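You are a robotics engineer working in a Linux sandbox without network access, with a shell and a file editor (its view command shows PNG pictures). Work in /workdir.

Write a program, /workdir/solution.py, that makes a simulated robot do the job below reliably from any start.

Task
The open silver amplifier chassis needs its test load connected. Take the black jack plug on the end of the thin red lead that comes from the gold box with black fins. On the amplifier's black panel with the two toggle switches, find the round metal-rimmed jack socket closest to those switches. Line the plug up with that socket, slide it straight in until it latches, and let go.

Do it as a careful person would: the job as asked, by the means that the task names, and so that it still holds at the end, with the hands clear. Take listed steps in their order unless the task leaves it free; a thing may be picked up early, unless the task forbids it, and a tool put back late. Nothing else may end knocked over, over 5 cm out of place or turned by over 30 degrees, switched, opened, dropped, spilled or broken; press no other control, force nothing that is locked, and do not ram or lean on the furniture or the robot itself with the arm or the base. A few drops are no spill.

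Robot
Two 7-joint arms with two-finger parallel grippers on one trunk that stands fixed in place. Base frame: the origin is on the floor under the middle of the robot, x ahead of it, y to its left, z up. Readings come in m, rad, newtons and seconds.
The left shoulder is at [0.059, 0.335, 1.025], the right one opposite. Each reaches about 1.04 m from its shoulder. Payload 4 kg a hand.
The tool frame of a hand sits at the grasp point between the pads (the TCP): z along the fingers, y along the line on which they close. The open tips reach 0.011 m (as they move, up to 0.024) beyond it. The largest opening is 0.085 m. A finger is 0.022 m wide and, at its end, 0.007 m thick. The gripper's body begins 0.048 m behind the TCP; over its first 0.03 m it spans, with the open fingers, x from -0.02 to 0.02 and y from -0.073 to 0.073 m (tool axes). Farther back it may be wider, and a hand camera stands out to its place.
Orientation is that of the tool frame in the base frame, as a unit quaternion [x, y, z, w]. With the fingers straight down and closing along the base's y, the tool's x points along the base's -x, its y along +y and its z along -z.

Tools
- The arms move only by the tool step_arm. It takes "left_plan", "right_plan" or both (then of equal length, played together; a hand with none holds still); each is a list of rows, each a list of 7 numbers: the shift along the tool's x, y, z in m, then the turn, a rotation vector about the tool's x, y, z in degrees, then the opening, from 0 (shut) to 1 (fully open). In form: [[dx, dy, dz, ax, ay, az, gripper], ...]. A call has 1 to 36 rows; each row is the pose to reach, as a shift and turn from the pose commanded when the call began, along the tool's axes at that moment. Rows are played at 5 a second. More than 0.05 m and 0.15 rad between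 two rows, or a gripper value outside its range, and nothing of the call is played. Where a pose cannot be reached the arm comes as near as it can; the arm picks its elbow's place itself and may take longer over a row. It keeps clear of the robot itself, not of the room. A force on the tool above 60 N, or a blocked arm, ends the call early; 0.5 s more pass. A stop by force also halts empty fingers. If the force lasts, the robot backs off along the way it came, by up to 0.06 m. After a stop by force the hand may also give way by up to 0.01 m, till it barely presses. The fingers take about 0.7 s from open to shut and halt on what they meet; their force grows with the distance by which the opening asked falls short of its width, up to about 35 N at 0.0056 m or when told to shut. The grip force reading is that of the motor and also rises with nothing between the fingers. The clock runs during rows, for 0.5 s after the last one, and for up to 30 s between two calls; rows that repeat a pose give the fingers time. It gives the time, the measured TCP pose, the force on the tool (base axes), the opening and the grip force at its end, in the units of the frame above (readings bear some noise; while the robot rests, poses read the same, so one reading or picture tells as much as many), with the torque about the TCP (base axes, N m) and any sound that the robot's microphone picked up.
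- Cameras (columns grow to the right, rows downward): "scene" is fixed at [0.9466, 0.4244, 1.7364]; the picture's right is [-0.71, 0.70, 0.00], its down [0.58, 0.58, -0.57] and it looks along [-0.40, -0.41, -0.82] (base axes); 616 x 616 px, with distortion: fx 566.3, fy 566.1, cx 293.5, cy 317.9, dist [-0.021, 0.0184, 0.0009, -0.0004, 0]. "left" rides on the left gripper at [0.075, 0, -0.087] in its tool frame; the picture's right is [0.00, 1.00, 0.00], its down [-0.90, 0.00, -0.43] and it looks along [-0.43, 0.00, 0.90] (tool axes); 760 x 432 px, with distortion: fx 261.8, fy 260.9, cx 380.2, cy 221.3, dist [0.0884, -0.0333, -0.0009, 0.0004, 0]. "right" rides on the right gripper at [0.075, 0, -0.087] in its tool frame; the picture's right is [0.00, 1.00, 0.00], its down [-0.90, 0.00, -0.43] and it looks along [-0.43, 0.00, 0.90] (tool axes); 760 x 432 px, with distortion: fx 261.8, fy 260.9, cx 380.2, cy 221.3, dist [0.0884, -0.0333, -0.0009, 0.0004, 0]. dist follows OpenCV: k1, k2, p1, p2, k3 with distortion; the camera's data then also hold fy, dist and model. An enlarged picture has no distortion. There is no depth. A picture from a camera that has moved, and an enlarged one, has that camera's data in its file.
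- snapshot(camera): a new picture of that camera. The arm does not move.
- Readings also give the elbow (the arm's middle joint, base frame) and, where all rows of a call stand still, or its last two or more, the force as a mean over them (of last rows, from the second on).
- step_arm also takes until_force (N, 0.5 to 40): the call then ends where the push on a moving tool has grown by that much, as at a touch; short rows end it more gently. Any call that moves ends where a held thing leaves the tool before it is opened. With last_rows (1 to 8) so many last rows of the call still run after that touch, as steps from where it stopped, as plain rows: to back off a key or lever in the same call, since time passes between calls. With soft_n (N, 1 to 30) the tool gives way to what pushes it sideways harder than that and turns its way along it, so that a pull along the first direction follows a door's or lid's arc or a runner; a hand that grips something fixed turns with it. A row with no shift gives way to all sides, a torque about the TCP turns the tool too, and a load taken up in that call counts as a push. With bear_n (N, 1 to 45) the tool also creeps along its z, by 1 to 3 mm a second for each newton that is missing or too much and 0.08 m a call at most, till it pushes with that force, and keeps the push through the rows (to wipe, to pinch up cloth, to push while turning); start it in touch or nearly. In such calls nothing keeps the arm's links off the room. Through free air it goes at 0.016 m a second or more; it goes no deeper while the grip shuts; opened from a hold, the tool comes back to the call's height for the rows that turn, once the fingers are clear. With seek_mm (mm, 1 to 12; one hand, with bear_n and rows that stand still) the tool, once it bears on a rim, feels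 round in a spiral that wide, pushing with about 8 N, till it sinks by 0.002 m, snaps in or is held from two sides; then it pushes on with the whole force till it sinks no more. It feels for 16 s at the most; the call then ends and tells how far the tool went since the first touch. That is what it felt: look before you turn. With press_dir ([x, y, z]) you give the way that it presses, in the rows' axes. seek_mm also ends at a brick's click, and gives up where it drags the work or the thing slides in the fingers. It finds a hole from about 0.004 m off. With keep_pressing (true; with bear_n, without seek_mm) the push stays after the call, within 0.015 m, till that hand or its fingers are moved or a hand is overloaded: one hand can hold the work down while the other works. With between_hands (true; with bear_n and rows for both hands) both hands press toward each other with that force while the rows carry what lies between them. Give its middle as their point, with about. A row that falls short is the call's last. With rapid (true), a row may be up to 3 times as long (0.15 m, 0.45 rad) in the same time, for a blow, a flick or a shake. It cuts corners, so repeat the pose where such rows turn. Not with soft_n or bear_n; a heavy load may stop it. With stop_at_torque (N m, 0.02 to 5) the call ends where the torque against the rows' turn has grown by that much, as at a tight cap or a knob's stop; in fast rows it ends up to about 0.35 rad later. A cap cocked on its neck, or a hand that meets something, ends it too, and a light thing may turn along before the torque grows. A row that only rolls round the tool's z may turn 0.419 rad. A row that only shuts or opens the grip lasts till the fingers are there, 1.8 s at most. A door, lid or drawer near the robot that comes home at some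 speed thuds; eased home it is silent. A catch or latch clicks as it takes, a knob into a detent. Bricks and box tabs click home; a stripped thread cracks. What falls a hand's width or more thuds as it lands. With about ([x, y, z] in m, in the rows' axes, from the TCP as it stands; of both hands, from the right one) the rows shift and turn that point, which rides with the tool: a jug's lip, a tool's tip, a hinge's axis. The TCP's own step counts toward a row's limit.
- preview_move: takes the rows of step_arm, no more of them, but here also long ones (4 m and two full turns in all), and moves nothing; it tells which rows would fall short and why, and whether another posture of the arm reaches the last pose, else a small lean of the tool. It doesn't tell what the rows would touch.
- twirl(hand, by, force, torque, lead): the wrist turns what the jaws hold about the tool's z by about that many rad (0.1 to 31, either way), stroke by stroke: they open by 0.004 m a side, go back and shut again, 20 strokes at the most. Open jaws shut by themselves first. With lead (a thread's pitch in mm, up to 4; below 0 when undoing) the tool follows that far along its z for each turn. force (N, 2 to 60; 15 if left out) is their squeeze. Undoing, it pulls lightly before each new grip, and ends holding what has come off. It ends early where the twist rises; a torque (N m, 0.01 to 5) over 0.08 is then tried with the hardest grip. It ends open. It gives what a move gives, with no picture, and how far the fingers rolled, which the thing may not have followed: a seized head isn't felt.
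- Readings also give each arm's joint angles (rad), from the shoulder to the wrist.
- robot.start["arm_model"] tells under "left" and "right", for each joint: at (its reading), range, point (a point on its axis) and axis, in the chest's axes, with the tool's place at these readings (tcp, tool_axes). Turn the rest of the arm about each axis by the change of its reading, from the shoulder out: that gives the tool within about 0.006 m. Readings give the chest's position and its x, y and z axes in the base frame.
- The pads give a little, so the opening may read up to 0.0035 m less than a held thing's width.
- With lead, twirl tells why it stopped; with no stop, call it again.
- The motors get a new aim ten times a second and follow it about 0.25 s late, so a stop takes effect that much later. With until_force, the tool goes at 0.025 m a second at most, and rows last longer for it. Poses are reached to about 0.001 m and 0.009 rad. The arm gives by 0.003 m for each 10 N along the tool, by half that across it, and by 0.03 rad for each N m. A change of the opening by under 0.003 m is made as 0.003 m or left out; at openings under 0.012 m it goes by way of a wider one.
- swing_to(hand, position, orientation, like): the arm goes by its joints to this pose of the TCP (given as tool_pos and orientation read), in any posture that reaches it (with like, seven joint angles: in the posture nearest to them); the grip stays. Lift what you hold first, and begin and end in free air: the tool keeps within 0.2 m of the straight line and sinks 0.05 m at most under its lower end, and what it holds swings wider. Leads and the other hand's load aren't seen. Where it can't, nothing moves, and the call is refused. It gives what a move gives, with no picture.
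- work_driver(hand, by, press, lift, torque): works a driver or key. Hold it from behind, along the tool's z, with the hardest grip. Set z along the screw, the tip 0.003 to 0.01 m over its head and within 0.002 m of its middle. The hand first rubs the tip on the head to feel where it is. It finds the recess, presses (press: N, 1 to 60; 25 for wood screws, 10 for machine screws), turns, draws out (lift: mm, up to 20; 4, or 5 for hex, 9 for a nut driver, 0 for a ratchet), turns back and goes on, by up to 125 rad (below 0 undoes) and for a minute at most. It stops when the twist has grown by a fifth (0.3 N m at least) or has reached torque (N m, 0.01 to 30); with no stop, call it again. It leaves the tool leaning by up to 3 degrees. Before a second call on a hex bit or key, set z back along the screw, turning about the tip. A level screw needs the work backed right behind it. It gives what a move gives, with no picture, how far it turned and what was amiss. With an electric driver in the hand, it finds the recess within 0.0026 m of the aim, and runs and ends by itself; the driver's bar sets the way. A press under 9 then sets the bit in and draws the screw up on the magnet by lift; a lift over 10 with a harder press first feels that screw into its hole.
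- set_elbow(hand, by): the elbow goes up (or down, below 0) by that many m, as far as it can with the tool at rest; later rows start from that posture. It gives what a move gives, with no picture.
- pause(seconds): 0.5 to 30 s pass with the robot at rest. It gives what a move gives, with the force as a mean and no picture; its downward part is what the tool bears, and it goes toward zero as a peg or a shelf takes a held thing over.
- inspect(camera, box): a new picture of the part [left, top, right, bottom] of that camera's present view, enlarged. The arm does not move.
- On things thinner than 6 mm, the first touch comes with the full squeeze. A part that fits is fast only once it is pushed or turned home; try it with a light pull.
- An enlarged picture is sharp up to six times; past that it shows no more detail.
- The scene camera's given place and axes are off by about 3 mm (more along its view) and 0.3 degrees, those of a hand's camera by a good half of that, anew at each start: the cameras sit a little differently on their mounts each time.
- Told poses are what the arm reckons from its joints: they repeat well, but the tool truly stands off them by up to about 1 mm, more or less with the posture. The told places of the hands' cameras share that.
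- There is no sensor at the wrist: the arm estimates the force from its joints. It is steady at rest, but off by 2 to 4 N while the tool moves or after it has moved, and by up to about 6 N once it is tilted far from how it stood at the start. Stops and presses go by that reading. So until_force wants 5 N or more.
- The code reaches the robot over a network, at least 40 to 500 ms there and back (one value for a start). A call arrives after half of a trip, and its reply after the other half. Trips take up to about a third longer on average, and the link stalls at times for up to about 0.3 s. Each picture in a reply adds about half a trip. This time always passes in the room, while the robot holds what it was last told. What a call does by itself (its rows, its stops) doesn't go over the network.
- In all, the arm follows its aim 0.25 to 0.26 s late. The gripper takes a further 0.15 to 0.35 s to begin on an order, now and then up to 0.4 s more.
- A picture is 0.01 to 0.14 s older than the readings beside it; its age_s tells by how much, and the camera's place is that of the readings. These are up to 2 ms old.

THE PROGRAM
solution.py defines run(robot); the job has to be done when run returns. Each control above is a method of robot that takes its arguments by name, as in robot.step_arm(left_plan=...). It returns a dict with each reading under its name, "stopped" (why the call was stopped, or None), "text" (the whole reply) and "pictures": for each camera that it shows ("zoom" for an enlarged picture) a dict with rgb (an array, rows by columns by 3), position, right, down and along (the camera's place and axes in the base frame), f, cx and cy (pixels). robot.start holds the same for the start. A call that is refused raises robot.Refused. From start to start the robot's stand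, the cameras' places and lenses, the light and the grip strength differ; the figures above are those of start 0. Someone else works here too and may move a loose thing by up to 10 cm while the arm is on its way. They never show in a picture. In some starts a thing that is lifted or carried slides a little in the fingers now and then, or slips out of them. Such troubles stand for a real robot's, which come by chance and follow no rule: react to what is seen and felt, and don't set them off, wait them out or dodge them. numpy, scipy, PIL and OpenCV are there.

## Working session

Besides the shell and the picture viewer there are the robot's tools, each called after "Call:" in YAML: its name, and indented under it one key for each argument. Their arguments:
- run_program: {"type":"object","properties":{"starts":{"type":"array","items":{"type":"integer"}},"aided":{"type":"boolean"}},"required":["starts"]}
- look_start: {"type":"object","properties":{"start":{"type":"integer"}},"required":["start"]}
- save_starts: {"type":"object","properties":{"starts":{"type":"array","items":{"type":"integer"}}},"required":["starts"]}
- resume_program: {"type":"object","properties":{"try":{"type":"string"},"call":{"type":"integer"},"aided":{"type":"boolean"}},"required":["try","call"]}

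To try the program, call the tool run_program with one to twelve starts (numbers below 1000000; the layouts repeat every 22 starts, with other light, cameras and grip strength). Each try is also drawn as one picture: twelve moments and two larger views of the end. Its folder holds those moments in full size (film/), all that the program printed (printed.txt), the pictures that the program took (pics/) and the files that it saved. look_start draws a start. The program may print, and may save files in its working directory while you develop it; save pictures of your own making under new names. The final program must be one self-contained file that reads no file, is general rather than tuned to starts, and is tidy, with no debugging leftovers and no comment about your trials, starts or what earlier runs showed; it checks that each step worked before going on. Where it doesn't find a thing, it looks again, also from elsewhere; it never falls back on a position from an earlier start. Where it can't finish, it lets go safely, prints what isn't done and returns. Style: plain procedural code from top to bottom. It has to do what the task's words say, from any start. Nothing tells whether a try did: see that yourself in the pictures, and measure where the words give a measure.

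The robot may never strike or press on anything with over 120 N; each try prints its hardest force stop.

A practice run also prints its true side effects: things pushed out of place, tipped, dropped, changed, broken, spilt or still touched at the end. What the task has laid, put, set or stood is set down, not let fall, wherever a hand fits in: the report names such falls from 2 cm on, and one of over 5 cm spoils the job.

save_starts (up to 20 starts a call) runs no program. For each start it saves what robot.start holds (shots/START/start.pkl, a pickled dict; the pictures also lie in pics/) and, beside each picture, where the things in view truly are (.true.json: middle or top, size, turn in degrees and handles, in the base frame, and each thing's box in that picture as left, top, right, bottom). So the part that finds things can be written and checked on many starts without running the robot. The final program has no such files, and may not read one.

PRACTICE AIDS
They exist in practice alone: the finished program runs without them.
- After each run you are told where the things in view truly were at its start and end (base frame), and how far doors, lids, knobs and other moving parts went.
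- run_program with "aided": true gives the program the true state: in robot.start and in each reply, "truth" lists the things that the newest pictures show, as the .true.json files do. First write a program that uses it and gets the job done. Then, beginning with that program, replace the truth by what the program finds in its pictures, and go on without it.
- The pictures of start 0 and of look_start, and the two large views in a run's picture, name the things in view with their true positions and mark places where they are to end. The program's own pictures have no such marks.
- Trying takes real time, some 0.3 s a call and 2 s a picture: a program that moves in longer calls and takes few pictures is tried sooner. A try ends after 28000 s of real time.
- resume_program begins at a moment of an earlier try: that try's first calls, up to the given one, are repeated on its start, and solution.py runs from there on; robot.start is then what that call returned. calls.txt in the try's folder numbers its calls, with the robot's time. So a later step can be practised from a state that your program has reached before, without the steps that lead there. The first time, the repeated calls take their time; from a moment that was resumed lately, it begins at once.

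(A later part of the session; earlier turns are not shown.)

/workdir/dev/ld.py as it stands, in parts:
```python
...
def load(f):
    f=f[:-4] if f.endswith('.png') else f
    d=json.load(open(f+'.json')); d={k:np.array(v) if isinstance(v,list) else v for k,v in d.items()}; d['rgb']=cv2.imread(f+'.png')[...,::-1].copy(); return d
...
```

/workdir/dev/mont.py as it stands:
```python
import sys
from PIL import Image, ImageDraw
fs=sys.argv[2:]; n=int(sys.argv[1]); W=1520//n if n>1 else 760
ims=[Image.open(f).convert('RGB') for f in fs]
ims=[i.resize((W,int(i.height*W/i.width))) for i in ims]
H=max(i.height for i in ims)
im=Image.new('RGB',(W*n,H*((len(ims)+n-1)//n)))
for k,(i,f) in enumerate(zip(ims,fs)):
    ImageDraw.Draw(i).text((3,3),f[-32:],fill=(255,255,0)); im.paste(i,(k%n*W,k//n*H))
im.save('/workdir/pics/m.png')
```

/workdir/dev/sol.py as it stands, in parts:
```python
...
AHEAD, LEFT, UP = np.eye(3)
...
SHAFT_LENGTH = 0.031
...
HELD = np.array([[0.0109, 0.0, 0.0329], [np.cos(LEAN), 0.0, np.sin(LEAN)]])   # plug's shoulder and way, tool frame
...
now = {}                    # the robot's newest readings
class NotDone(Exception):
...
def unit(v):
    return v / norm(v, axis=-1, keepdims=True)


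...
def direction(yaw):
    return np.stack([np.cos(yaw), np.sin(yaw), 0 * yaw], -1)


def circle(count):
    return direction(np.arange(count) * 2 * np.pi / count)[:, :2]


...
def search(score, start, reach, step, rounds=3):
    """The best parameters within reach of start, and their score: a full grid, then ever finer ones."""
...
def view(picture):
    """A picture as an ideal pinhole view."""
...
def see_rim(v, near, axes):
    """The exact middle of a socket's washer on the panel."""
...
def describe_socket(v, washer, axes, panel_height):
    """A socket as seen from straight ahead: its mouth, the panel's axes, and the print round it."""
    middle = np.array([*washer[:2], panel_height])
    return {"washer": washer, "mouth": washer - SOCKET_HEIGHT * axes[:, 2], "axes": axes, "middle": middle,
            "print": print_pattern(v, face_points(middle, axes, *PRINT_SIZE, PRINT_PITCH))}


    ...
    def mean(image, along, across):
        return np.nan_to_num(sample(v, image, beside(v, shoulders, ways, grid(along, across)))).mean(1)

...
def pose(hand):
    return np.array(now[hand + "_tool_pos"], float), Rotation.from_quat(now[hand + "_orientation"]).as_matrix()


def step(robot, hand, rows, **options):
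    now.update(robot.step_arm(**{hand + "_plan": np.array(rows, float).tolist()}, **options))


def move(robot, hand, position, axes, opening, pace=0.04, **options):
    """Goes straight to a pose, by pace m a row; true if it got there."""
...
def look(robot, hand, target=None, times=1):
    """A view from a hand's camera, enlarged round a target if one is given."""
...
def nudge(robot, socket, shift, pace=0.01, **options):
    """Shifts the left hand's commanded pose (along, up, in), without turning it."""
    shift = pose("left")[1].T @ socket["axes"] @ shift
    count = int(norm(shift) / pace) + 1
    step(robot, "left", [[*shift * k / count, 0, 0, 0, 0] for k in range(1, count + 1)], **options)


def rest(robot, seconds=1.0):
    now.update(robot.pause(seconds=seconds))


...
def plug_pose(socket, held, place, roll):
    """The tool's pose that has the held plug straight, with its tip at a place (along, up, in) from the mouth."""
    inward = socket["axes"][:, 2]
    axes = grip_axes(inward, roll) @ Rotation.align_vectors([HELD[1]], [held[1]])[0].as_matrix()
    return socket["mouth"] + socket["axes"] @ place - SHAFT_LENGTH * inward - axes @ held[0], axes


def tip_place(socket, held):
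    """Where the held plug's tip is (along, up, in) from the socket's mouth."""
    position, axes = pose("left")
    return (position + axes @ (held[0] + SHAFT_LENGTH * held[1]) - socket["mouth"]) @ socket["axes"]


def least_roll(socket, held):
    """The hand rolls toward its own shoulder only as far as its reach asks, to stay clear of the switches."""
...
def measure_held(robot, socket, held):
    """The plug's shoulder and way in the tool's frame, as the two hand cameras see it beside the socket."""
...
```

```bash
cd /workdir; cat > dev/base.py <<'E'

import sys; sys.path.insert(0, '/workdir/dev')
def old_socket(run):
    import ld, re, glob
    t = open(f'/workdir/runs/{run}/printed.txt').read()
    m = re.search(r'socket \[(.*?)\] (\S+)', t); w = np.array(m[1].split(), float); inward = direction(np.radians(float(m[2])))
    axes = np.column_stack([np.cross(UP, inward), UP, inward])
    front = view(ld.load(f'/workdir/runs/{run}/pics/014_zoom.png'))
    return describe_socket(front, see_rim(front, w, axes), axes, w[2] - 0.004)

def hover(robot, socket, held, offset, depth=-0.001, steps=4):
    for k in range(steps):
        place = tip_place(socket, held)
        nudge(robot, socket, [*(offset - place[:2]) / (k + 1), (depth - place[2]) / (steps - k)])
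        rest(robot, 0.5)

def show(name, socket, held):
    print(name, round(now['clock'], 1), np.round(tip_place(socket, held) * 1000, 1), np.round(np.array(now["left_ft_force"]) @ socket["axes"], 1), (now['stopped'] or '')[20:70])

def remeasure(robot, socket, held):
    nudge(robot, socket, [0, 0, -0.025 - tip_place(socket, held)[2]], 0.003)
    new = measure_held(robot, socket, held)
    print('  held', np.round(new[0] * 1000, 1), np.round(np.degrees(new[1] - HELD[1]), 1))
    move(robot, "left", *plug_pose(socket, new, [0, 0, -0.025], least_roll(socket, new)), 0, 0.01)
    return new
E
cat > dev/eE.py <<'E'

def run(robot):
    now.update(robot.start)
    socket = old_socket('023_start3')
    held = remeasure(robot, socket, HELD)
    for offset in 0.001 * circle(5):
        hover(robot, socket, held, offset); show('hover', socket, held)
        inward = (pose("left")[1].T @ socket["axes"][:, 2]).tolist()
        step(robot, "left", np.zeros((10, 7)), bear_n=8, seek_mm=2, press_dir=inward); show('seek', socket, held)
        held = remeasure(robot, socket, held)
E
cat dev/sol.py dev/base.py dev/eE.py > solution.py
```

```text
(no output)
```

Call:
resume_program:
  try: "023_start3"
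  call: 61

```text
start 3: the program crashed; ended at 188 s after 86 calls; force stops 0; side effects: load plug is still touched; picture: runs/024_start3/film.png
truly, at the start (base frame, m): speaker plug middle [0.628, 0.43, 0.752], turned -177.0 degrees; internal speaker jack middle [0.714, -0.274, 0.896], turned -91.0 degrees; fuse cap middle [0.694, -0.15, 0.896], turned -91.0 degrees; amplifier power switch middle [0.689, -0.207, 0.886], turned to -18.0 degrees (shut -18.0, open 18.0); amplifier standby switch middle [0.688, -0.234, 0.892], turned to 18.0 degrees (shut -18.0, open 18.0); power valve middle [0.736, -0.113, 0.831], turned -91.0 degrees; power valve middle [0.734, -0.183, 0.831], turned -91.0 degrees; rectifier valve middle [0.737, -0.047, 0.833], turned -91.0 degrees; valve shield middle [0.732, -0.267, 0.836], turned -91.0 degrees
truly, at the end (base frame, m): speaker plug middle [0.645, -0.272, 0.895], turned -93.0 degrees; internal speaker jack middle [0.717, -0.274, 0.896], turned -92.0 degrees; amplifier standby switch middle [0.691, -0.233, 0.892], turned to 18.0 degrees (shut -18.0, open 18.0); amplifier power switch middle [0.692, -0.206, 0.886], turned to -18.0 degrees (shut -18.0, open 18.0); fuse cap middle [0.698, -0.15, 0.896], turned -92.0 degrees; valve shield middle [0.735, -0.267, 0.836], turned -92.0 degrees; valve shield middle [0.734, -0.312, 0.836], turned -92.0 degrees; power valve middle [0.737, -0.183, 0.831], turned -92.0 degrees; valve shield middle [0.732, -0.358, 0.836], turned -92.0 degrees; amplifier chassis middle [0.789, -0.281, 0.858], turned -92.0 degrees; power valve middle [0.739, -0.113, 0.831], turned -92.0 degrees; valve shield middle [0.73, -0.444, 0.836], turned -92.0 degrees; valve shield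 middle [0.729, -0.49, 0.836], turned -92.0 degrees; rectifier valve middle [0.741, -0.046, 0.833], turned -92.0 degrees; valve shield middle [0.727, -0.535, 0.836], turned -92.0 degrees; fibreboard middle [0.805, -0.355, 0.753], turned -91.0 degrees
truly, parts that move: amplifier power switch turns from -18 (shut) to 18 (open) degrees: -18 at the start, -18 to -18 on the way, -18 at the end; amplifier standby switch turns from -18 (shut) to 18 (open) degrees: 18 at the start, 18 to 18 on the way, 18 at the end; bass knob turns from -140 (shut) to 140 (open) degrees: -50 at the start, -50 to -50 on the way, -50 at the end; reverb knob turns from -140 (shut) to 140 (open) degrees: -50 at the start, -50 to -50 on the way, -50 at the end
  held [ 8.   0.3 33.2] [-0.1 -0.6  0.1]
hover 82.5 [ 1.  -0.1 -1.6] [ 2.  -0.3 -2.1] 
seek 91.0 [-0.6 -2.4 21.3] [ 0.6 -0.9 -2.4] eft hand): it sank and bears again, or is held fro
  held [ 7.8  0.8 32.5] [ 1.7  0.6 -2.1]
hover 107.9 [ 0.5  0.8 -1.3] [ 2.2 -2.2 -2.1] 
seek 125.3 [ 0.2 -0.7  4.4] [ 0.4 -1.6 -6.7] 
  held [ 5.8  1.  30.3] [ 2.5  0.6 -3.2]
hover 140.8 [-0.6  0.6 -0.9] [ 1.4 -1.6 -2.3] 
seek 148.3 [-1.1 -1.  20.5] [-0.6 -0.8 -1.6] eft hand): it sank and bears again, or is held fro
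  held [14.7  1.4 38. ] [ 5.8  1.  -8.3]
hover 165.2 [-1.3 -1.4 -2.6] [ 1.6 -1.7 -5.2] 
seek 182.4 [-1.4 -2.2  1.5] [  3.2   0.2 -10.5] 
Traceback (most recent call last):
  File "solution.py", line 703, in run
    held = remeasure(robot, socket, held)
  File "solution.py", line 691, in remeasure
    print('  held', np.round(new[0] * 1000, 1), np.round(np.degrees(new[1] - HELD[1]), 1))
                             ~~~^^^
TypeError: 'NoneType' object is not subscriptable
```

```bash
cd /workdir; cat > dev/eF.py <<'E'

def run(robot):
    now.update(robot.start)
    socket = old_socket('023_start3')
    held = HELD
    P = lambda: tip_place(socket, held) * 1000
    def table(name, rows):
        rows = np.array(rows); print(name); print(np.round(rows.T, 1).tolist(), 'mean', np.round(rows.mean(0), 2), 'sd', np.round(rows.std(0), 2))
    nudge(robot, socket, [0, 0, -0.01]); nudge(robot, socket, [0, 0, 0.003]); rest(robot, .5)
    p0 = P()
    rows = []
    for k in range(20):
        nudge(robot, socket, [0, 0, 0.0006]); rows.append(P() - p0 - [0, 0, 0.6 * (k + 1)])
    table('small steps', rows)
    for name, pace in (('one row', 0.01), ('1mm rows', 0.001), ('0.3mm rows', 0.0003)):
        rows = []; later = []
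        for k in range(8):
            nudge(robot, socket, [0, 0, -0.004]); nudge(robot, socket, [0, 0, 0.004], pace); rows.append(P() - p0 - [0, 0, 12]); rest(robot, .5); later.append(P() - p0 - [0, 0, 12] - rows[-1])
        table(name, rows); print('  creep', np.round(np.mean(later, 0), 2), np.round(np.std(later, 0), 2))
    rows = []
    for k in range(8):
        nudge(robot, socket, [0, 0, -0.004]); nudge(robot, socket, [0, 0, 0.004], 0.001, until_force=5); rows.append(P() - p0 - [0, 0, 12])
    table('until', rows)
E
cat dev/sol.py dev/base.py dev/eF.py > solution.py
```

```text
(no output)
```

Call:
resume_program:
  try: "023_start3"
  call: 61

```text
start 3: the program ran to its end; ended at 198 s after 111 calls; force stops 0; side effects: load plug is still touched; picture: runs/025_start3/film.png
truly, at the start (base frame, m): speaker plug middle [0.628, 0.43, 0.752], turned -177.0 degrees; internal speaker jack middle [0.714, -0.274, 0.896], turned -91.0 degrees; fuse cap middle [0.694, -0.15, 0.896], turned -91.0 degrees; amplifier power switch middle [0.689, -0.207, 0.886], turned to -18.0 degrees (shut -18.0, open 18.0); amplifier standby switch middle [0.688, -0.234, 0.892], turned to 18.0 degrees (shut -18.0, open 18.0); power valve middle [0.736, -0.113, 0.831], turned -91.0 degrees; power valve middle [0.734, -0.183, 0.831], turned -91.0 degrees; rectifier valve middle [0.737, -0.047, 0.833], turned -91.0 degrees; valve shield middle [0.732, -0.267, 0.836], turned -91.0 degrees
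truly, at the end (base frame, m): speaker plug middle [0.642, -0.274, 0.897], turned -90.0 degrees; internal speaker jack middle [0.714, -0.274, 0.896], turned -91.0 degrees; amplifier standby switch middle [0.688, -0.234, 0.892], turned to 18.0 degrees (shut -18.0, open 18.0); amplifier power switch middle [0.689, -0.207, 0.886], turned to -18.0 degrees (shut -18.0, open 18.0); fuse cap middle [0.694, -0.15, 0.896], turned -91.0 degrees; valve shield middle [0.732, -0.267, 0.836], turned -91.0 degrees; valve shield middle [0.731, -0.313, 0.836], turned -91.0 degrees; power valve middle [0.734, -0.183, 0.831], turned -91.0 degrees; valve shield middle [0.73, -0.358, 0.836], turned -91.0 degrees; amplifier chassis middle [0.786, -0.281, 0.858], turned -91.0 degrees; power valve middle [0.736, -0.113, 0.831], turned -91.0 degrees; valve shield middle [0.728, -0.444, 0.836], turned -91.0 degrees; valve shield middle [0.727, -0.49, 0.836], turned -91.0 degrees; fibreboard middle [0.804, -0.355, 0.753], turned -91.0 degrees; rectifier valve middle [0.737, -0.047, 0.833], turned -91.0 degrees; valve shield middle [0.726, -0.536, 0.836], turned -91.0 degrees
truly, parts that move: amplifier power switch turns from -18 (shut) to 18 (open) degrees: -18 at the start, -18 to -18 on the way, -18 at the end; amplifier standby switch turns from -18 (shut) to 18 (open) degrees: 18 at the start, 18 to 18 on the way, 18 at the end
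small steps
[[0.0, 0.0, 0.1, -0.2, -0.3, -0.5, -0.9, -0.7, -0.1, -0.4, -0.2, -0.6, -0.4, -0.6, -0.4, -0.3, -0.6, -0.3, -0.4, -0.5], [-0.1, -0.1, -0.1, 0.4, 0.1, 0.5, 0.3, 0.0, 0.2, 0.0, 0.6, 0.4, -0.1, -0.1, 0.7, 0.3, 0.2, 0.1, 0.2, 0.7], [-0.5, -0.0, -0.6, -0.1, -0.7, 0.1, -0.7, -0.2, -0.0, -0.2, 0.5, -0.4, 0.0, -0.8, -0.0, 0.6, -0.2, 0.3, -0.3, 0.3]] mean [-0.36  0.21 -0.15] sd [0.25 0.26 0.4 ]
one row
[[-0.5, -0.3, -0.2, -0.1, -0.5, 0.2, -0.1, -0.1], [-0.2, 0.6, 0.4, 0.1, 1.0, 0.7, 0.8, 0.3], [0.2, 0.2, 0.1, 0.7, 0.5, 0.5, 1.2, 0.4]] mean [-0.18  0.46  0.45] sd [0.21 0.37 0.33]
  creep [ 0.08  0.21 -0.04] [0.29 0.41 0.25]
1mm rows
[[-0.5, -0.9, 0.4, 0.1, -0.6, 0.1, 0.3, -0.1], [0.8, 0.7, 0.3, 0.9, 0.2, 0.1, 0.6, 0.3], [0.3, 0.2, 0.6, 1.1, 0.1, 0.6, 0.1, 0.8]] mean [-0.14  0.48  0.45] sd [0.44 0.28 0.33]
  creep [-0.18 -0.03 -0.09] [0.37 0.28 0.33]
0.3mm rows
[[-0.2, -0.2, -0.1, -0.2, -0.5, 0.0, 0.1, 0.1], [0.6, 0.7, 0.2, -0.0, 0.5, 0.6, 0.6, 0.2], [-0.1, 0.7, -0.2, 0.3, -0.3, 0.3, 0.5, 0.4]] mean [-0.12  0.42  0.17] sd [0.19 0.24 0.34]
  creep [-0.01  0.17  0.01] [0.16 0.12 0.12]
until
[[-0.2, -0.4, 0.0, -0.6, 0.0, -0.6, 0.2, -0.8], [0.8, 0.8, 0.3, 1.1, 0.5, -0.0, 0.1, 0.7], [0.7, 0.1, 1.2, 1.2, 0.8, 0.5, 0.2, 0.4]] mean [-0.29  0.53  0.61] sd [0.33 0.36 0.39]
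```

```bash
cd /workdir; cat > dev/eG.py <<'E'

def trial(robot, socket, held, offset, radius):
    hover(robot, socket, held, offset, -0.0005, 6)
    turn = pose("left")[1].T @ socket["axes"]
    k = np.arange(1, 37)
    path = np.column_stack([radius * direction(k * 2 * np.pi / 6)[:, :2] * (k < 36)[:, None], k * 0.004 / 36])
    step(robot, "left", np.column_stack([path @ turn.T, np.zeros((36, 4))]), until_force=5)
    a, s1, f = tip_place(socket, held), now["stopped"], np.array(now["left_ft_force"]) @ socket["axes"]
    if not s1:
        nudge(robot, socket, [0, 0, 0.005], 0.0005, until_force=5)
    b = tip_place(socket, held)
    print(radius * 1000, np.round(offset * 1000, 1), np.round(a * 1000, 1), np.round(f), (s1 or '')[11:18], np.round(b * 1000, 1), 'IN' if b[2] > 0.006 else '-')
    return b[2] > 0.006

def run(robot):
    now.update(robot.start)
    socket = old_socket('023_start3')
    held = remeasure(robot, socket, HELD)
    for radius in (0.0, 0.0006):
        for n, offset in enumerate(0.0006 * circle(6)):
            trial(robot, socket, held, offset, radius)
            if n % 2: held = remeasure(robot, socket, held)
            else: nudge(robot, socket, [0, 0, -0.015 - tip_place(socket, held)[2]], 0.003)
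E
cat dev/sol.py dev/base.py dev/eG.py > solution.py
```

```text
(no output)
```

Call:
resume_program:
  try: "023_start3"
  call: 61

```text
start 3: the program ran to its end; ended at 379 s after 245 calls; force stops 0; side effects: load plug is still touched; picture: runs/026_start3/film.png
truly, at the start (base frame, m): speaker plug middle [0.628, 0.43, 0.752], turned -177.0 degrees; internal speaker jack middle [0.714, -0.274, 0.896], turned -91.0 degrees; fuse cap middle [0.694, -0.15, 0.896], turned -91.0 degrees; amplifier power switch middle [0.689, -0.207, 0.886], turned to -18.0 degrees (shut -18.0, open 18.0); amplifier standby switch middle [0.688, -0.234, 0.892], turned to 18.0 degrees (shut -18.0, open 18.0); power valve middle [0.736, -0.113, 0.831], turned -91.0 degrees; power valve middle [0.734, -0.183, 0.831], turned -91.0 degrees; rectifier valve middle [0.737, -0.047, 0.833], turned -91.0 degrees; valve shield middle [0.732, -0.267, 0.836], turned -91.0 degrees
truly, at the end (base frame, m): speaker plug middle [0.636, -0.272, 0.896], turned -90.0 degrees; internal speaker jack middle [0.715, -0.274, 0.896], turned -91.0 degrees; amplifier standby switch middle [0.689, -0.234, 0.892], turned to 18.0 degrees (shut -18.0, open 18.0); amplifier power switch middle [0.69, -0.207, 0.886], turned to -18.0 degrees (shut -18.0, open 18.0); fuse cap middle [0.695, -0.15, 0.896], turned -91.0 degrees; valve shield middle [0.733, -0.267, 0.836], turned -91.0 degrees; valve shield middle [0.732, -0.313, 0.836], turned -91.0 degrees; power valve middle [0.735, -0.183, 0.831], turned -91.0 degrees; valve shield middle [0.731, -0.358, 0.836], turned -91.0 degrees; amplifier chassis middle [0.787, -0.281, 0.858], turned -91.0 degrees; power valve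 middle [0.737, -0.113, 0.831], turned -91.0 degrees; valve shield middle [0.729, -0.444, 0.836], turned -91.0 degrees; valve shield middle [0.727, -0.49, 0.836], turned -91.0 degrees; rectifier valve middle [0.739, -0.047, 0.833], turned -91.0 degrees; fibreboard middle [0.804, -0.355, 0.753], turned -91.0 degrees; valve shield middle [0.726, -0.536, 0.836], turned -91.0 degrees
truly, parts that move: amplifier power switch turns from -18 (shut) to 18 (open) degrees: -18 at the start, -18 to -18 on the way, -18 at the end; amplifier standby switch turns from -18 (shut) to 18 (open) degrees: 18 at the start, 18 to 18 on the way, 18 at the end; bass knob turns from -140 (shut) to 140 (open) degrees: -50 at the start, -50 to -50 on the way, -50 at the end
  held [ 7.8  0.5 33. ] [ 0.  -0.3 -0. ]
0.0 [0.6 0. ] [1.  0.2 1.2] [ 1. -3. -3.] row 34  [1.  0.2 1.2] -
0.0 [0.3 0.5] [0.4 0.8 1.4] [ 2. -1. -3.] row 36  [0.4 0.8 1.4] -
  held [ 7.8  0.2 33.2] [ 0.2 -0.  -0.2]
0.0 [-0.3  0.5] [-0.4  1.1  1.4] [ 2. -2. -3.] row 35  [-0.4  1.1  1.4] -
0.0 [-0.6  0. ] [-1.6 -0.4  1.6] [ 3. -2. -4.]  [-0.9 -0.7  1.9] -
  held [ 7.7  0.9 32.5] [ 0.7  0.1 -0.9]
0.0 [-0.3 -0.5] [-0.4 -0.3  3.5] [ 2. -1. -1.]  [-0.3 -0.2  8.8] IN
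0.0 [ 0.3 -0.5] [-0.2 -0.5  1.2] [ 3. -1. -5.]  [-1.  -1.3  1.6] -
  held [ 7.9  0.5 32.1] [ 1.8  0.3 -2.2]
0.6 [0.6 0. ] [ 0.4 -0.1  1.4] [ 2. -1. -4.] row 28  [ 0.4 -0.1  1.4] -
0.6 [0.3 0.5] [0.8 0.4 1.4] [ 4. -2. -5.] row 33  [0.8 0.4 1.4] -
  held [ 7.6  0.8 31.8] [ 2.   0.3 -2.5]
0.6 [-0.3  0.5] [-0.6 -0.6  1.2] [ 4.  0. -5.] row 36  [-0.6 -0.6  1.2] -
0.6 [-0.6  0. ] [-0.8 -0.7  1.7] [ 4. -1. -6.]  [-1.3 -0.9  2. ] -
  held [ 8.2  0.7 30.1] [ 4.9  0.1 -6.8]
0.6 [-0.3 -0.5] [ 0.  -1.   3.6] [ 1. -0. -1.]  [ 0.  -0.9  8.1] IN
0.6 [ 0.3 -0.5] [ 0.1 -0.5  3.4] [ 3.  0. -2.]  [ 0.  -0.8  8. ] IN
  held [ 8.5  0.7 29.9] [ 5.4  0.7 -7.5]
```

```bash
cd /workdir; cat > dev/eH.py <<'E'

def run(robot):
    now.update(robot.start)
    socket = old_socket('023_start3')
    held = remeasure(robot, socket, HELD)
    for depth in (-0.025, -0.025, -0.018, -0.012, -0.007, -0.003, -0.001, -0.001, -0.025):
        hover(robot, socket, held, np.zeros(2), depth, 2)
        new = measure_held(robot, socket, held)
        print(depth, np.round(tip_place(socket, held) * 1000, 2), 'diff', np.round((tip_place(socket, new) - tip_place(socket, held)) * 1000, 2), np.round(np.degrees(new[1] - held[1]), 1))
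        if depth == -0.001:
            look(robot, "right", socket["mouth"], 6); look(robot, "left", socket["mouth"], 6)
E
cat dev/sol.py dev/base.py dev/eH.py > solution.py
```

```text
(no output)
```

Call:
resume_program:
  try: "023_start3"
  call: 61

```text
start 3: the program ran to its end; ended at 147 s after 136 calls; force stops 0; side effects: load plug is still touched; picture: runs/027_start3/film.png
truly, at the start (base frame, m): speaker plug middle [0.628, 0.43, 0.752], turned -177.0 degrees; internal speaker jack middle [0.714, -0.274, 0.896], turned -91.0 degrees; fuse cap middle [0.694, -0.15, 0.896], turned -91.0 degrees; amplifier power switch middle [0.689, -0.207, 0.886], turned to -18.0 degrees (shut -18.0, open 18.0); amplifier standby switch middle [0.688, -0.234, 0.892], turned to 18.0 degrees (shut -18.0, open 18.0); power valve middle [0.736, -0.113, 0.831], turned -91.0 degrees; power valve middle [0.734, -0.183, 0.831], turned -91.0 degrees; rectifier valve middle [0.737, -0.047, 0.833], turned -91.0 degrees; valve shield middle [0.732, -0.267, 0.836], turned -91.0 degrees
truly, at the end (base frame, m): speaker plug middle [0.636, -0.273, 0.896], turned -90.0 degrees; internal speaker jack middle [0.714, -0.274, 0.896], turned -91.0 degrees; amplifier standby switch middle [0.688, -0.234, 0.892], turned to 18.0 degrees (shut -18.0, open 18.0); amplifier power switch middle [0.689, -0.207, 0.886], turned to -18.0 degrees (shut -18.0, open 18.0); fuse cap middle [0.694, -0.15, 0.896], turned -91.0 degrees; valve shield middle [0.732, -0.267, 0.836], turned -91.0 degrees; valve shield middle [0.731, -0.313, 0.836], turned -91.0 degrees; power valve middle [0.734, -0.183, 0.831], turned -91.0 degrees; valve shield middle [0.73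, -0.358, 0.836], turned -91.0 degrees; amplifier chassis middle [0.786, -0.281, 0.858], turned -91.0 degrees; power valve middle [0.736, -0.113, 0.831], turned -91.0 degrees; valve shield middle [0.728, -0.444, 0.836], turned -91.0 degrees; valve shield middle [0.727, -0.49, 0.836], turned -91.0 degrees; rectifier valve middle [0.737, -0.047, 0.833], turned -91.0 degrees; valve shield middle [0.726, -0.536, 0.836], turned -91.0 degrees; fibreboard middle [0.804, -0.355, 0.753], turned -91.0 degrees
truly, parts that move: amplifier power switch turns from -18 (shut) to 18 (open) degrees: -18 at the start, -18 to -18 on the way, -18 at the end; amplifier standby switch turns from -18 (shut) to 18 (open) degrees: 18 at the start, 18 to 18 on the way, 18 at the end; bass knob turns from -140 (shut) to 140 (open) degrees: -50 at the start, -50 to -50 on the way, -50 at the end
  held [ 8.   0.3 33. ] [ 0.  -0.6 -0. ]
-0.025 [ -0.     0.38 -24.62] diff [-0.43 -0.07  0.  ] [-0.   0.3  0. ]
-0.025 [  0.21  -0.32 -24.12] diff [-0.23  0.08 -0.25] [ 0.   0.4 -0. ]
-0.018 [ -0.27   0.18 -17.81] diff [-0.32  0.47 -0.06] [ 0.1  0.4 -0.2]
-0.012 [-4.000e-02  1.000e-02 -1.232e+01] diff [-0.4   0.25  0.13] [ 0.2  0.6 -0.2]
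-0.007 [-0.54  0.11 -7.01] diff [-0.31  0.62 -0.19] [ 0.2  0.7 -0.3]
-0.003 [ 0.6   0.28 -3.33] diff [-0.44  0.41  0.25] [ 0.2  0.9 -0.2]
-0.001 [-0.12 -0.19 -0.42] diff [-0.28  0.22  0.19] [ 0.1  0.7 -0.1]
-0.001 [-0.43  0.16 -1.57] diff [-0.11  0.26  0.38] [ 0.3  0.6 -0.3]
-0.025 [  0.15   0.17 -25.55] diff [-0.2   0.2   0.19] [ 0.2  0.9 -0.2]
```

```bash
cd /workdir; ls runs/027_start3/pics/*zoom.png | tail -14 | xargs -n1 basename | tr '\n' ' '; grep -n "" runs/027_start3/dbg.txt | sed -n 1,62p | cut -c1-70 | paste - - - - - - | sed 's/  */ /g' | cut -c1-330; f=($(ls runs/027_start3/pics/*zoom.png | tail -12)); python3 dev/mont.py 2 ${f[6]} ${f[7]} ${f[0]} ${f[1]}
```

```text
182_zoom.png 184_zoom.png 187_zoom.png 189_zoom.png 196_zoom.png 199_zoom.png 201_zoom.png 203_zoom.png 205_zoom.png 207_zoom.png 215_zoom.png 217_zoom.png 219_zoom.png 221_zoom.png 1:rim [-0.02 0.02 8.52] 0.94	2: tie 0.7 [1.3 0.63] [1.004 0.01 0.007 1.004]	3: tie 0.68 [1.74 3.25] [ 0.993 -0.002 0.005 0.982]	4: outline [-1.9 -1.88 0.29] 1.11	5: outline [-0.35 -2.88 0.86] 1.09	6: outline [0. 0.5 0. ] 1.13
7: outline [ 0. -0.12 -0.29] 1.22	8: tie 0.7 [1.41 0.62] [1.005 0.01 0.007 1.005]	9: tie 0.67 [1.57 3.18] [ 0.992 -0.001 0.005 0.98 ]	10: outline [-0.3 0.38 -0.14] 1.11	11: outline [-0.25 -0.38 -0.14] 1.21	12: outline [0. 0.38 0. ] 1.11
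13: outline [ 0.05 -0.38 -0.14] 1.23	14: tie 0.7 [1.31 0.67] [1.004 0.01 0.007 1.004]	15: tie 0.67 [1.33 2.96] [ 0.995 -0.001 0.005 0.983]	16: outline [-0.05 0.12 -0.14] 1.13	17: outline [ 0. -0.62 -0.43] 1.21	18: outline [0. 0.38 0. ] 1.13
19: outline [ 0. -0.38 0. ] 1.21	20: tie 0.7 [1.31 0.64] [1.004 0.01 0.007 1.004]	21: tie 0.65 [1.47 2.84] [ 0.995 -0.001 0.005 0.983]	22: outline [0.05 0.5 0. ] 1.15	23: outline [-0.25 -0.5 -0.43] 1.22	24: outline [0. 0.38 0. ] 1.16
25: outline [ 0. -0.5 0. ] 1.2	26: tie 0.7 [1.4 0.55] [1.005 0.01 0.007 1.005]	27: tie 0.64 [1.82 3.39] [ 0.989 -0.001 0.005 0.977]	28: outline [-0.15 0.5 0. ] 1.17	29: outline [-0.15 -0.25 -0.57] 1.23	30: outline [0. 0.38 0. ] 1.18
31: outline [ 0. -0.38 0. ] 1.23	32: tie 0.69 [1.31 0.64] [1.004 0.01 0.007 1.004]	33: tie 0.64 [1.72 3.53] [ 0.987 -0. 0.005 0.975]	34: outline [0.15 0.38 0. ] 1.16	35: outline [-0.15 -0.62 -0.72] 1.23	36: outline [0. 0.5 0. ] 1.15
37: outline [ 0. -0.62 0. ] 1.21	38: tie 0.68 [1.42 0.52] [1.005 0.01 0.007 1.004]	39: tie 0.63 [1.52 4.03] [0.985 0. 0.006 0.972]	40: outline [ 0. 0.88 -0.14] 1.32	41: outline [-0.1 -0.25 -0.86] 1.23	42: outline [0. 0.38 0. ] 1.32
43: outline [ 0. -0.5 0. ] 1.22	44: tie 0.67 [1.42 0.52] [1.005 0.01 0.007 1.004]	45: tie 0.62 [1.99 4.17] [ 0.985 -0.001 0.005 0.972]	46: outline [ 0. 0.62 -0.14] 1.25	47: outline [ 0.05 -0.38 -0.72] 1.24	48: outline [0. 0.62 0. ] 1.26
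49: outline [ 0. -0.5 0. ] 1.24	50: tie 0.67 [1.42 0.51] [1.005 0.01 0.007 1.004]	51: tie 0.63 [1.8 3.91] [ 0.987 -0. 0.005 0.974]	52: outline [0.05 1. 0.14] 1.3	53: outline [ 0.1 -0.25 -0.72] 1.25	54: outline [-0.05 0.62 0. ] 1.32
55: outline [ 0. -0.62 0.14] 1.22	56: tie 0.7 [1.28 0.66] [1.004 0.01 0.007 1.004]	57: tie 0.68 [1.42 3.07] [ 0.994 -0.001 0.005 0.982]	58: outline [ 0.05 0.5 -0.14] 1.15	59: outline [ 0.2 -0.25 -0.86] 1.2	60: outline [0. 0.5 0. ] 1.15
61: outline [ 0. -0.38 0. ] 1.2					
```

View /workdir/pics/m.png

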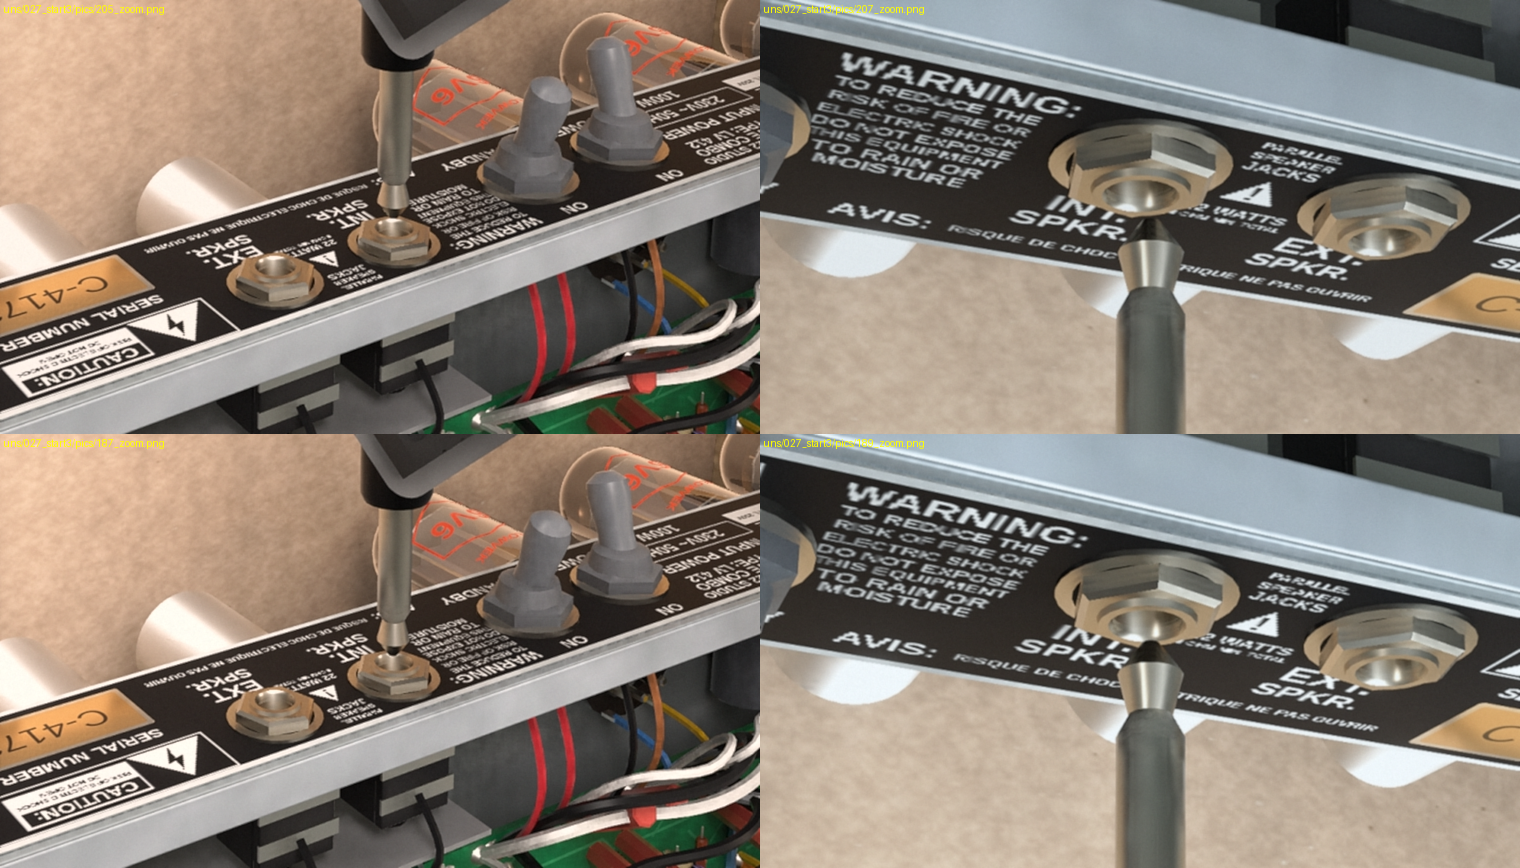

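```bash
cd /workdir; sed -i 's/-0.025/-0.012/g' dev/base.py; cat > dev/eI.py <<'E'

def run(robot):
    now.update(robot.start)
    socket = old_socket('RUN')
    held = HELD
    for n in range(14):
        held = remeasure(robot, socket, held)
        hover(robot, socket, held, np.zeros(2), -0.001, 6)
        nudge(robot, socket, [0, 0, 0.0064], 0.00018, until_force=5)
        b = tip_place(socket, held)
        print(np.round(b * 1000, 1), 'IN' if b[2] > 0.004 else '-', end='')
E
cat dev/sol.py dev/base.py dev/eI.py | sed 's/RUN/023_start3/' > solution.py
```

```text
(no output)
```

Call:
resume_program:
  try: "023_start3"
  call: 61

```text
start 3: the program ran to its end; ended at 422 s after 336 calls; force stops 0; side effects: load plug is still touched; picture: runs/028_start3/film.png
truly, at the start (base frame, m): speaker plug middle [0.628, 0.43, 0.752], turned -177.0 degrees; internal speaker jack middle [0.714, -0.274, 0.896], turned -91.0 degrees; fuse cap middle [0.694, -0.15, 0.896], turned -91.0 degrees; amplifier power switch middle [0.689, -0.207, 0.886], turned to -18.0 degrees (shut -18.0, open 18.0); amplifier standby switch middle [0.688, -0.234, 0.892], turned to 18.0 degrees (shut -18.0, open 18.0); power valve middle [0.736, -0.113, 0.831], turned -91.0 degrees; power valve middle [0.734, -0.183, 0.831], turned -91.0 degrees; rectifier valve middle [0.737, -0.047, 0.833], turned -91.0 degrees; valve shield middle [0.732, -0.267, 0.836], turned -91.0 degrees
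truly, at the end (base frame, m): speaker plug middle [0.667, -0.273, 0.896], turned -90.0 degrees; internal speaker jack middle [0.715, -0.274, 0.896], turned -91.0 degrees; amplifier standby switch middle [0.689, -0.234, 0.892], turned to 18.0 degrees (shut -18.0, open 18.0); amplifier power switch middle [0.689, -0.207, 0.886], turned to -18.0 degrees (shut -18.0, open 18.0); valve shield middle [0.733, -0.267, 0.836], turned -91.0 degrees; fuse cap middle [0.695, -0.15, 0.896], turned -91.0 degrees; valve shield middle [0.732, -0.313, 0.836], turned -91.0 degrees; power valve middle [0.735, -0.183, 0.831], turned -91.0 degrees; valve shield middle [0.73, -0.358, 0.836], turned -91.0 degrees; amplifier chassis middle [0.787, -0.281, 0.858], turned -91.0 degrees; power valve middle [0.737, -0.113, 0.831], turned -91.0 degrees; valve shield middle [0.728, -0.444, 0.836], turned -91.0 degrees; bass knob middle [0.883, -0.214, 0.89], turned to -50.0 degrees (shut -140.0, open 140.0); fibreboard middle [0.804, -0.355, 0.753], turned -91.0 degrees; valve shield middle [0.727, -0.49, 0.836], turned -91.0 degrees; rectifier valve middle [0.738, -0.046, 0.833], turned -91.0 degrees
truly, parts that move: amplifier power switch turns from -18 (shut) to 18 (open) degrees: -18 at the start, -18 to -18 on the way, -18 at the end; amplifier standby switch turns from -18 (shut) to 18 (open) degrees: 18 at the start, 18 to 18 on the way, 18 at the end; bass knob turns from -140 (shut) to 140 (open) degrees: -50 at the start, -50 to -50 on the way, -50 at the end
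  held [ 8.   0.7 32.8] [ 0.1 -0.4 -0.1]
[ 0.1 -0.1  4.8] IN  held [ 8.2 -0.1 33.3] [ 0.2  0.1 -0.3]
[0.3 0.1 1.7] -  held [ 8.   0.9 32.8] [ 0.3  0.1 -0.4]
[-0.  -0.3  1.5] -  held [ 7.9  0.5 33. ] [ 0.5  0.4 -0.6]
[-0.1  0.1  1.6] -  held [ 8.   0.4 32.9] [ 0.7  0.3 -0.8]
[-0.3  0.1  1.6] -  held [ 8.3  0.5 32.5] [ 1.2  0.1 -1.5]
[ 0.3 -0.4  1.4] -  held [ 8.1  0.7 32.6] [ 1.2  0.1 -1.5]
[-0.4 -0.1  5.1] IN  held [ 8.2  0.6 32.4] [ 1.2  0.3 -1.5]
[-0.1 -0.3  5.6] IN  held [ 8.3  0.8 32.8] [ 1.3  0.4 -1.6]
[-0.8 -0.3  1.7] -  held [ 8.2  0.5 32.2] [ 1.7  0.3 -2.1]
[ 0.1 -0.2  1.5] -  held [ 8.6  0.1 32.3] [ 2.   0.3 -2.5]
[0.8 0.4 1.7] -  held [ 8.4  0.6 32. ] [ 2.   0.3 -2.5]
[-0.6  0.2  1.8] -  held [ 8.4  0.9 31.4] [ 2.9  0.1 -3.8]
[-0.4 -0.2  1.5] -  held [ 8.6  0.6 31.1] [ 3.8  0.3 -5.1]
[ 0.  -0.3  4.8] IN
```

```bash
cd /workdir; cat > dev/eJ.py <<'E'

def feel(robot, socket, held, error, tilt=8, off=0.001):
    tip = held[0] + SHAFT_LENGTH * held[1]
    R = pose("left")[1]
    side = unit(np.cross(held[1], [0, 0, 1.0])); side = side * np.sign((R @ side) @ socket["axes"][:, 0])
    turn = np.cross(side, held[1]) * tilt          # swings the rear toward side
    turn *= np.sign(np.cross(turn, -held[1]) @ side)
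    step(robot, "left", [[0, 0, 0, *turn * k / 3, 0] for k in (1, 2, 3)], about=tip.tolist())
    s = ((R @ side) @ socket["axes"])[:2]
    hover(robot, socket, held, error - off * s, -0.002, 5)
    nudge(robot, socket, [0, 0, 0.007], 0.0003, until_force=5)
    a = tip_place(socket, held)
    T = pose("left")[1].T @ socket["axes"]
    k = np.arange(37)
    lateral = np.interp(k, [0, 2, 16, 26, 34], [0, 0, off + 0.0012, off + 0.0008, off])
    depth = np.interp(k, [0, 2, 16, 26, 36], [0, 0.0004, 0.001, 0.002, 0.0045])
    back = np.interp(k, [16, 30], [0, 1])
    rows = np.column_stack([np.column_stack([np.outer(lateral, s), depth]) @ T.T, np.outer(back, -turn), np.zeros(37)])[1:]
    step(robot, "left", rows, about=tip.tolist(), until_force=9)
    b = tip_place(socket, held)
    print(np.round(error * 1000, 1), np.round(a * 1000, 1), np.round(b * 1000, 1), np.round(np.array(now["left_ft_force"]) @ socket["axes"]), (now["stopped"] or '')[11:18], 'IN' if b[2] > 0.004 else '-', end='')

def run(robot):
    now.update(robot.start)
    socket = old_socket('RUN')
    held = HELD
    for error in [np.zeros(2)] * 4 + list(0.0005 * circle(6)):
        held = remeasure(robot, socket, held)
        feel(robot, socket, held, error)
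E
cat dev/sol.py dev/base.py dev/eJ.py | sed 's/RUN/023_start3/' > solution.py
```

```text
(no output)
```

Call:
resume_program:
  try: "023_start3"
  call: 61

```text
start 3: the program crashed; ended at 349 s after 222 calls; force stops 0; side effects: load plug is still touched; picture: runs/029_start3/film.png
truly, at the start (base frame, m): speaker plug middle [0.628, 0.43, 0.752], turned -177.0 degrees; internal speaker jack middle [0.714, -0.274, 0.896], turned -91.0 degrees; fuse cap middle [0.694, -0.15, 0.896], turned -91.0 degrees; amplifier power switch middle [0.689, -0.207, 0.886], turned to -18.0 degrees (shut -18.0, open 18.0); amplifier standby switch middle [0.688, -0.234, 0.892], turned to 18.0 degrees (shut -18.0, open 18.0); power valve middle [0.736, -0.113, 0.831], turned -91.0 degrees; power valve middle [0.734, -0.183, 0.831], turned -91.0 degrees; rectifier valve middle [0.737, -0.047, 0.833], turned -91.0 degrees; valve shield middle [0.732, -0.267, 0.836], turned -91.0 degrees
truly, at the end (base frame, m): speaker plug middle [0.655, -0.273, 0.895], turned -73.0 degrees; internal speaker jack middle [0.716, -0.274, 0.896], turned -92.0 degrees; amplifier standby switch middle [0.69, -0.233, 0.892], turned to 18.0 degrees (shut -18.0, open 18.0); amplifier power switch middle [0.691, -0.206, 0.886], turned to -18.0 degrees (shut -18.0, open 18.0); driver valve middle [0.734, -0.267, 0.843], turned -92.0 degrees; valve shield middle [0.734, -0.267, 0.836], turned -92.0 degrees; fuse cap middle [0.697, -0.15, 0.896], turned -92.0 degrees; valve shield middle [0.733, -0.313, 0.836], turned -92.0 degrees; power valve middle [0.737, -0.183, 0.831], turned -92.0 degrees; valve shield middle [0.732, -0.358, 0.836], turned -92.0 degrees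; amplifier chassis middle [0.789, -0.281, 0.858], turned -92.0 degrees; power valve middle [0.739, -0.113, 0.831], turned -92.0 degrees; valve shield middle [0.729, -0.444, 0.836], turned -92.0 degrees; valve shield middle [0.728, -0.49, 0.836], turned -92.0 degrees; fibreboard middle [0.805, -0.355, 0.753], turned -91.0 degrees; rectifier valve middle [0.741, -0.046, 0.833], turned -92.0 degrees
truly, parts that move: amplifier power switch turns from -18 (shut) to 18 (open) degrees: -18 at the start, -18 to -18 on the way, -18 at the end; amplifier standby switch turns from -18 (shut) to 18 (open) degrees: 18 at the start, 18 to 18 on the way, 18 at the end; bass knob turns from -140 (shut) to 140 (open) degrees: -50 at the start, -50 to -50 on the way, -50 at the end
  held [ 8.   0.3 33.3] [-0.  -0.4  0. ]
[0. 0.] [-1.5  0.   1.9] [-2.1 -1.8  2.3] [  5.  -0. -12.]  -  held [ 7.8  0.4 32.2] [ 1.5  0.3 -1.8]
[0. 0.] [-0.5 -0.1  1.8] [ 0.7 -0.2  6.4] [ 2. -2. -3.]  IN  held [ 7.6  0.9 32.1] [ 1.1  0.7 -1.4]
[0. 0.] [-0.9  0.2  1.6] [ 0.4 -0.7  6.1] [ 2. -2. -2.]  IN  held [ 7.8  1.5 31.7] [ 1.2  1.1 -1.6]
[0. 0.] [-1.1  0.2  1.8] [0.1 0.  6.4] [ 1.  0. -2.]  IN  held [ 7.7  0.7 32.3] [ 1.4  0.4 -1.8]
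[0.5 0. ] [-0.7  0.   1.5] [-1.5 -2.2  2.2] [  4.  -0. -10.]  -  held [ 7.8  0.9 30.9] [ 3.1  0.3 -4. ]
[0.3 0.4] [-0.6  0.5  1.8] [ 0.7 -0.5  6. ] [ 2. -1. -1.]  IN  held [ 7.4  1.1 30.9] [ 3.2  1.  -4.2]
[-0.2  0.4] [-1.7  0.5  1.2] [0.4 0.4 6.5] [ 3. -0. -3.]  IN  held [ 7.3  1.2 31.1] [ 2.9  0.8 -3.7]
[-0.5  0. ] [-1.5  0.4  1.3] [-1.9 -0.7  1.7] [  6.  -2. -11.]  -  held [ 7.5  0.9 30.6] [ 3.8  0.1 -5. ]
[-0.3 -0.4] [-1.1 -0.2  1.5] [-1.5 -2.8  2. ] [ 3.  0. -8.]  -Traceback (most recent call last):
  File "<frozen runpy>", line 203, in _run_module_as_main
  File "<frozen runpy>", line 88, in _run_code
  File "solution.py", line 721, in run
    held = remeasure(robot, socket, held)
  File "solution.py", line 691, in remeasure
    print('  held', np.round(new[0] * 1000, 1), np.round(np.degrees(new[1] - HELD[1]), 1))
                             ~~~^^^
TypeError: 'NoneType' object is not subscriptable
```

```bash
cd /workdir; cat > dev/eJ.py <<'E'

def feel(robot, socket, held, error, tilt=16, off=0.0012):
    tip = held[0] + SHAFT_LENGTH * held[1]
    R = pose("left")[1]
    side = unit(np.cross(held[1], [0, 0, 1.0])); side = side * np.sign((R @ side) @ socket["axes"][:, 0])
    turn = np.cross(side, held[1]) * tilt          # swings the rear toward side
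    turn *= np.sign(np.cross(turn, -held[1]) @ side)
    step(robot, "left", [[0, 0, 0, *turn * k / 6, 0] for k in range(1, 7)], about=tip.tolist())
    s = ((R @ side) @ socket["axes"])[:2]
    hover(robot, socket, held, error - off * s, -0.002, 5)
    nudge(robot, socket, [0, 0, 0.007], 0.0002, until_force=5)
    a = tip_place(socket, held); fa = np.array(now["left_ft_force"]) @ socket["axes"]
    T = pose("left")[1].T @ socket["axes"]
    k = np.arange(21)
    lateral = np.interp(k, [0, 2, 16], [0, 0, off + 0.0018])
    depth = np.interp(k, [0, 2, 12, 20], [0, -0.0005, -0.0005, 0.0008])
    step(robot, "left", np.column_stack([np.column_stack([np.outer(lateral, s), depth]) @ T.T, np.zeros((21, 4))])[1:])
    m = tip_place(socket, held); fm = np.array(now["left_ft_force"]) @ socket["axes"]
    k = np.arange(31)
    lateral = np.interp(k, [0, 10, 22], [0, -0.0006, -0.0018])
    depth = np.interp(k, [0, 20, 30], [0, 0.0012, 0.0035])
    back = np.interp(k, [0, 22], [0, 1])
    rows = np.column_stack([np.column_stack([np.outer(lateral, s), depth]) @ T.T, np.outer(back, -turn), np.zeros(31)])[1:]
    step(robot, "left", rows, about=tip.tolist(), until_force=5)
    b = tip_place(socket, held)
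    sp = np.array([[s[0], -s[1], 0], [s[1], s[0], 0], [0, 0, 1]])
    print(np.round(error @ sp[:2, :2] * 1000, 1), np.round(a @ sp * 1000, 1), np.round(fa @ sp), np.round(m @ sp * 1000, 1), np.round(fm @ sp), np.round(b @ sp * 1000, 1), np.round(np.array(now["left_ft_force"]) @ socket["axes"] @ sp), (now["stopped"] or '')[11:18], 'IN' if b[2] > 0.004 else '-', end='')

def run(robot):
    now.update(robot.start)
    socket = old_socket('RUN')
    held = HELD
    for error in [np.zeros(2)] * 4 + list(0.0005 * circle(6)):
        held = remeasure(robot, socket, held)
        feel(robot, socket, held, error)
E
python3 - <<'E'
s=open('/workdir/dev/base.py').read()
s=s.replace('''    new = measure_held(robot, socket, held)
''','''    move(robot, "left", *plug_pose(socket, held, [0, 0, -0.012], least_roll(socket, held)), 0, 0.01)
    new = measure_held(robot, socket, held)
''')
open('/workdir/dev/base.py','w').write(s)
E
cat dev/sol.py dev/base.py dev/eJ.py | sed 's/RUN/023_start3/' > solution.py
```

```text
(no output)
```

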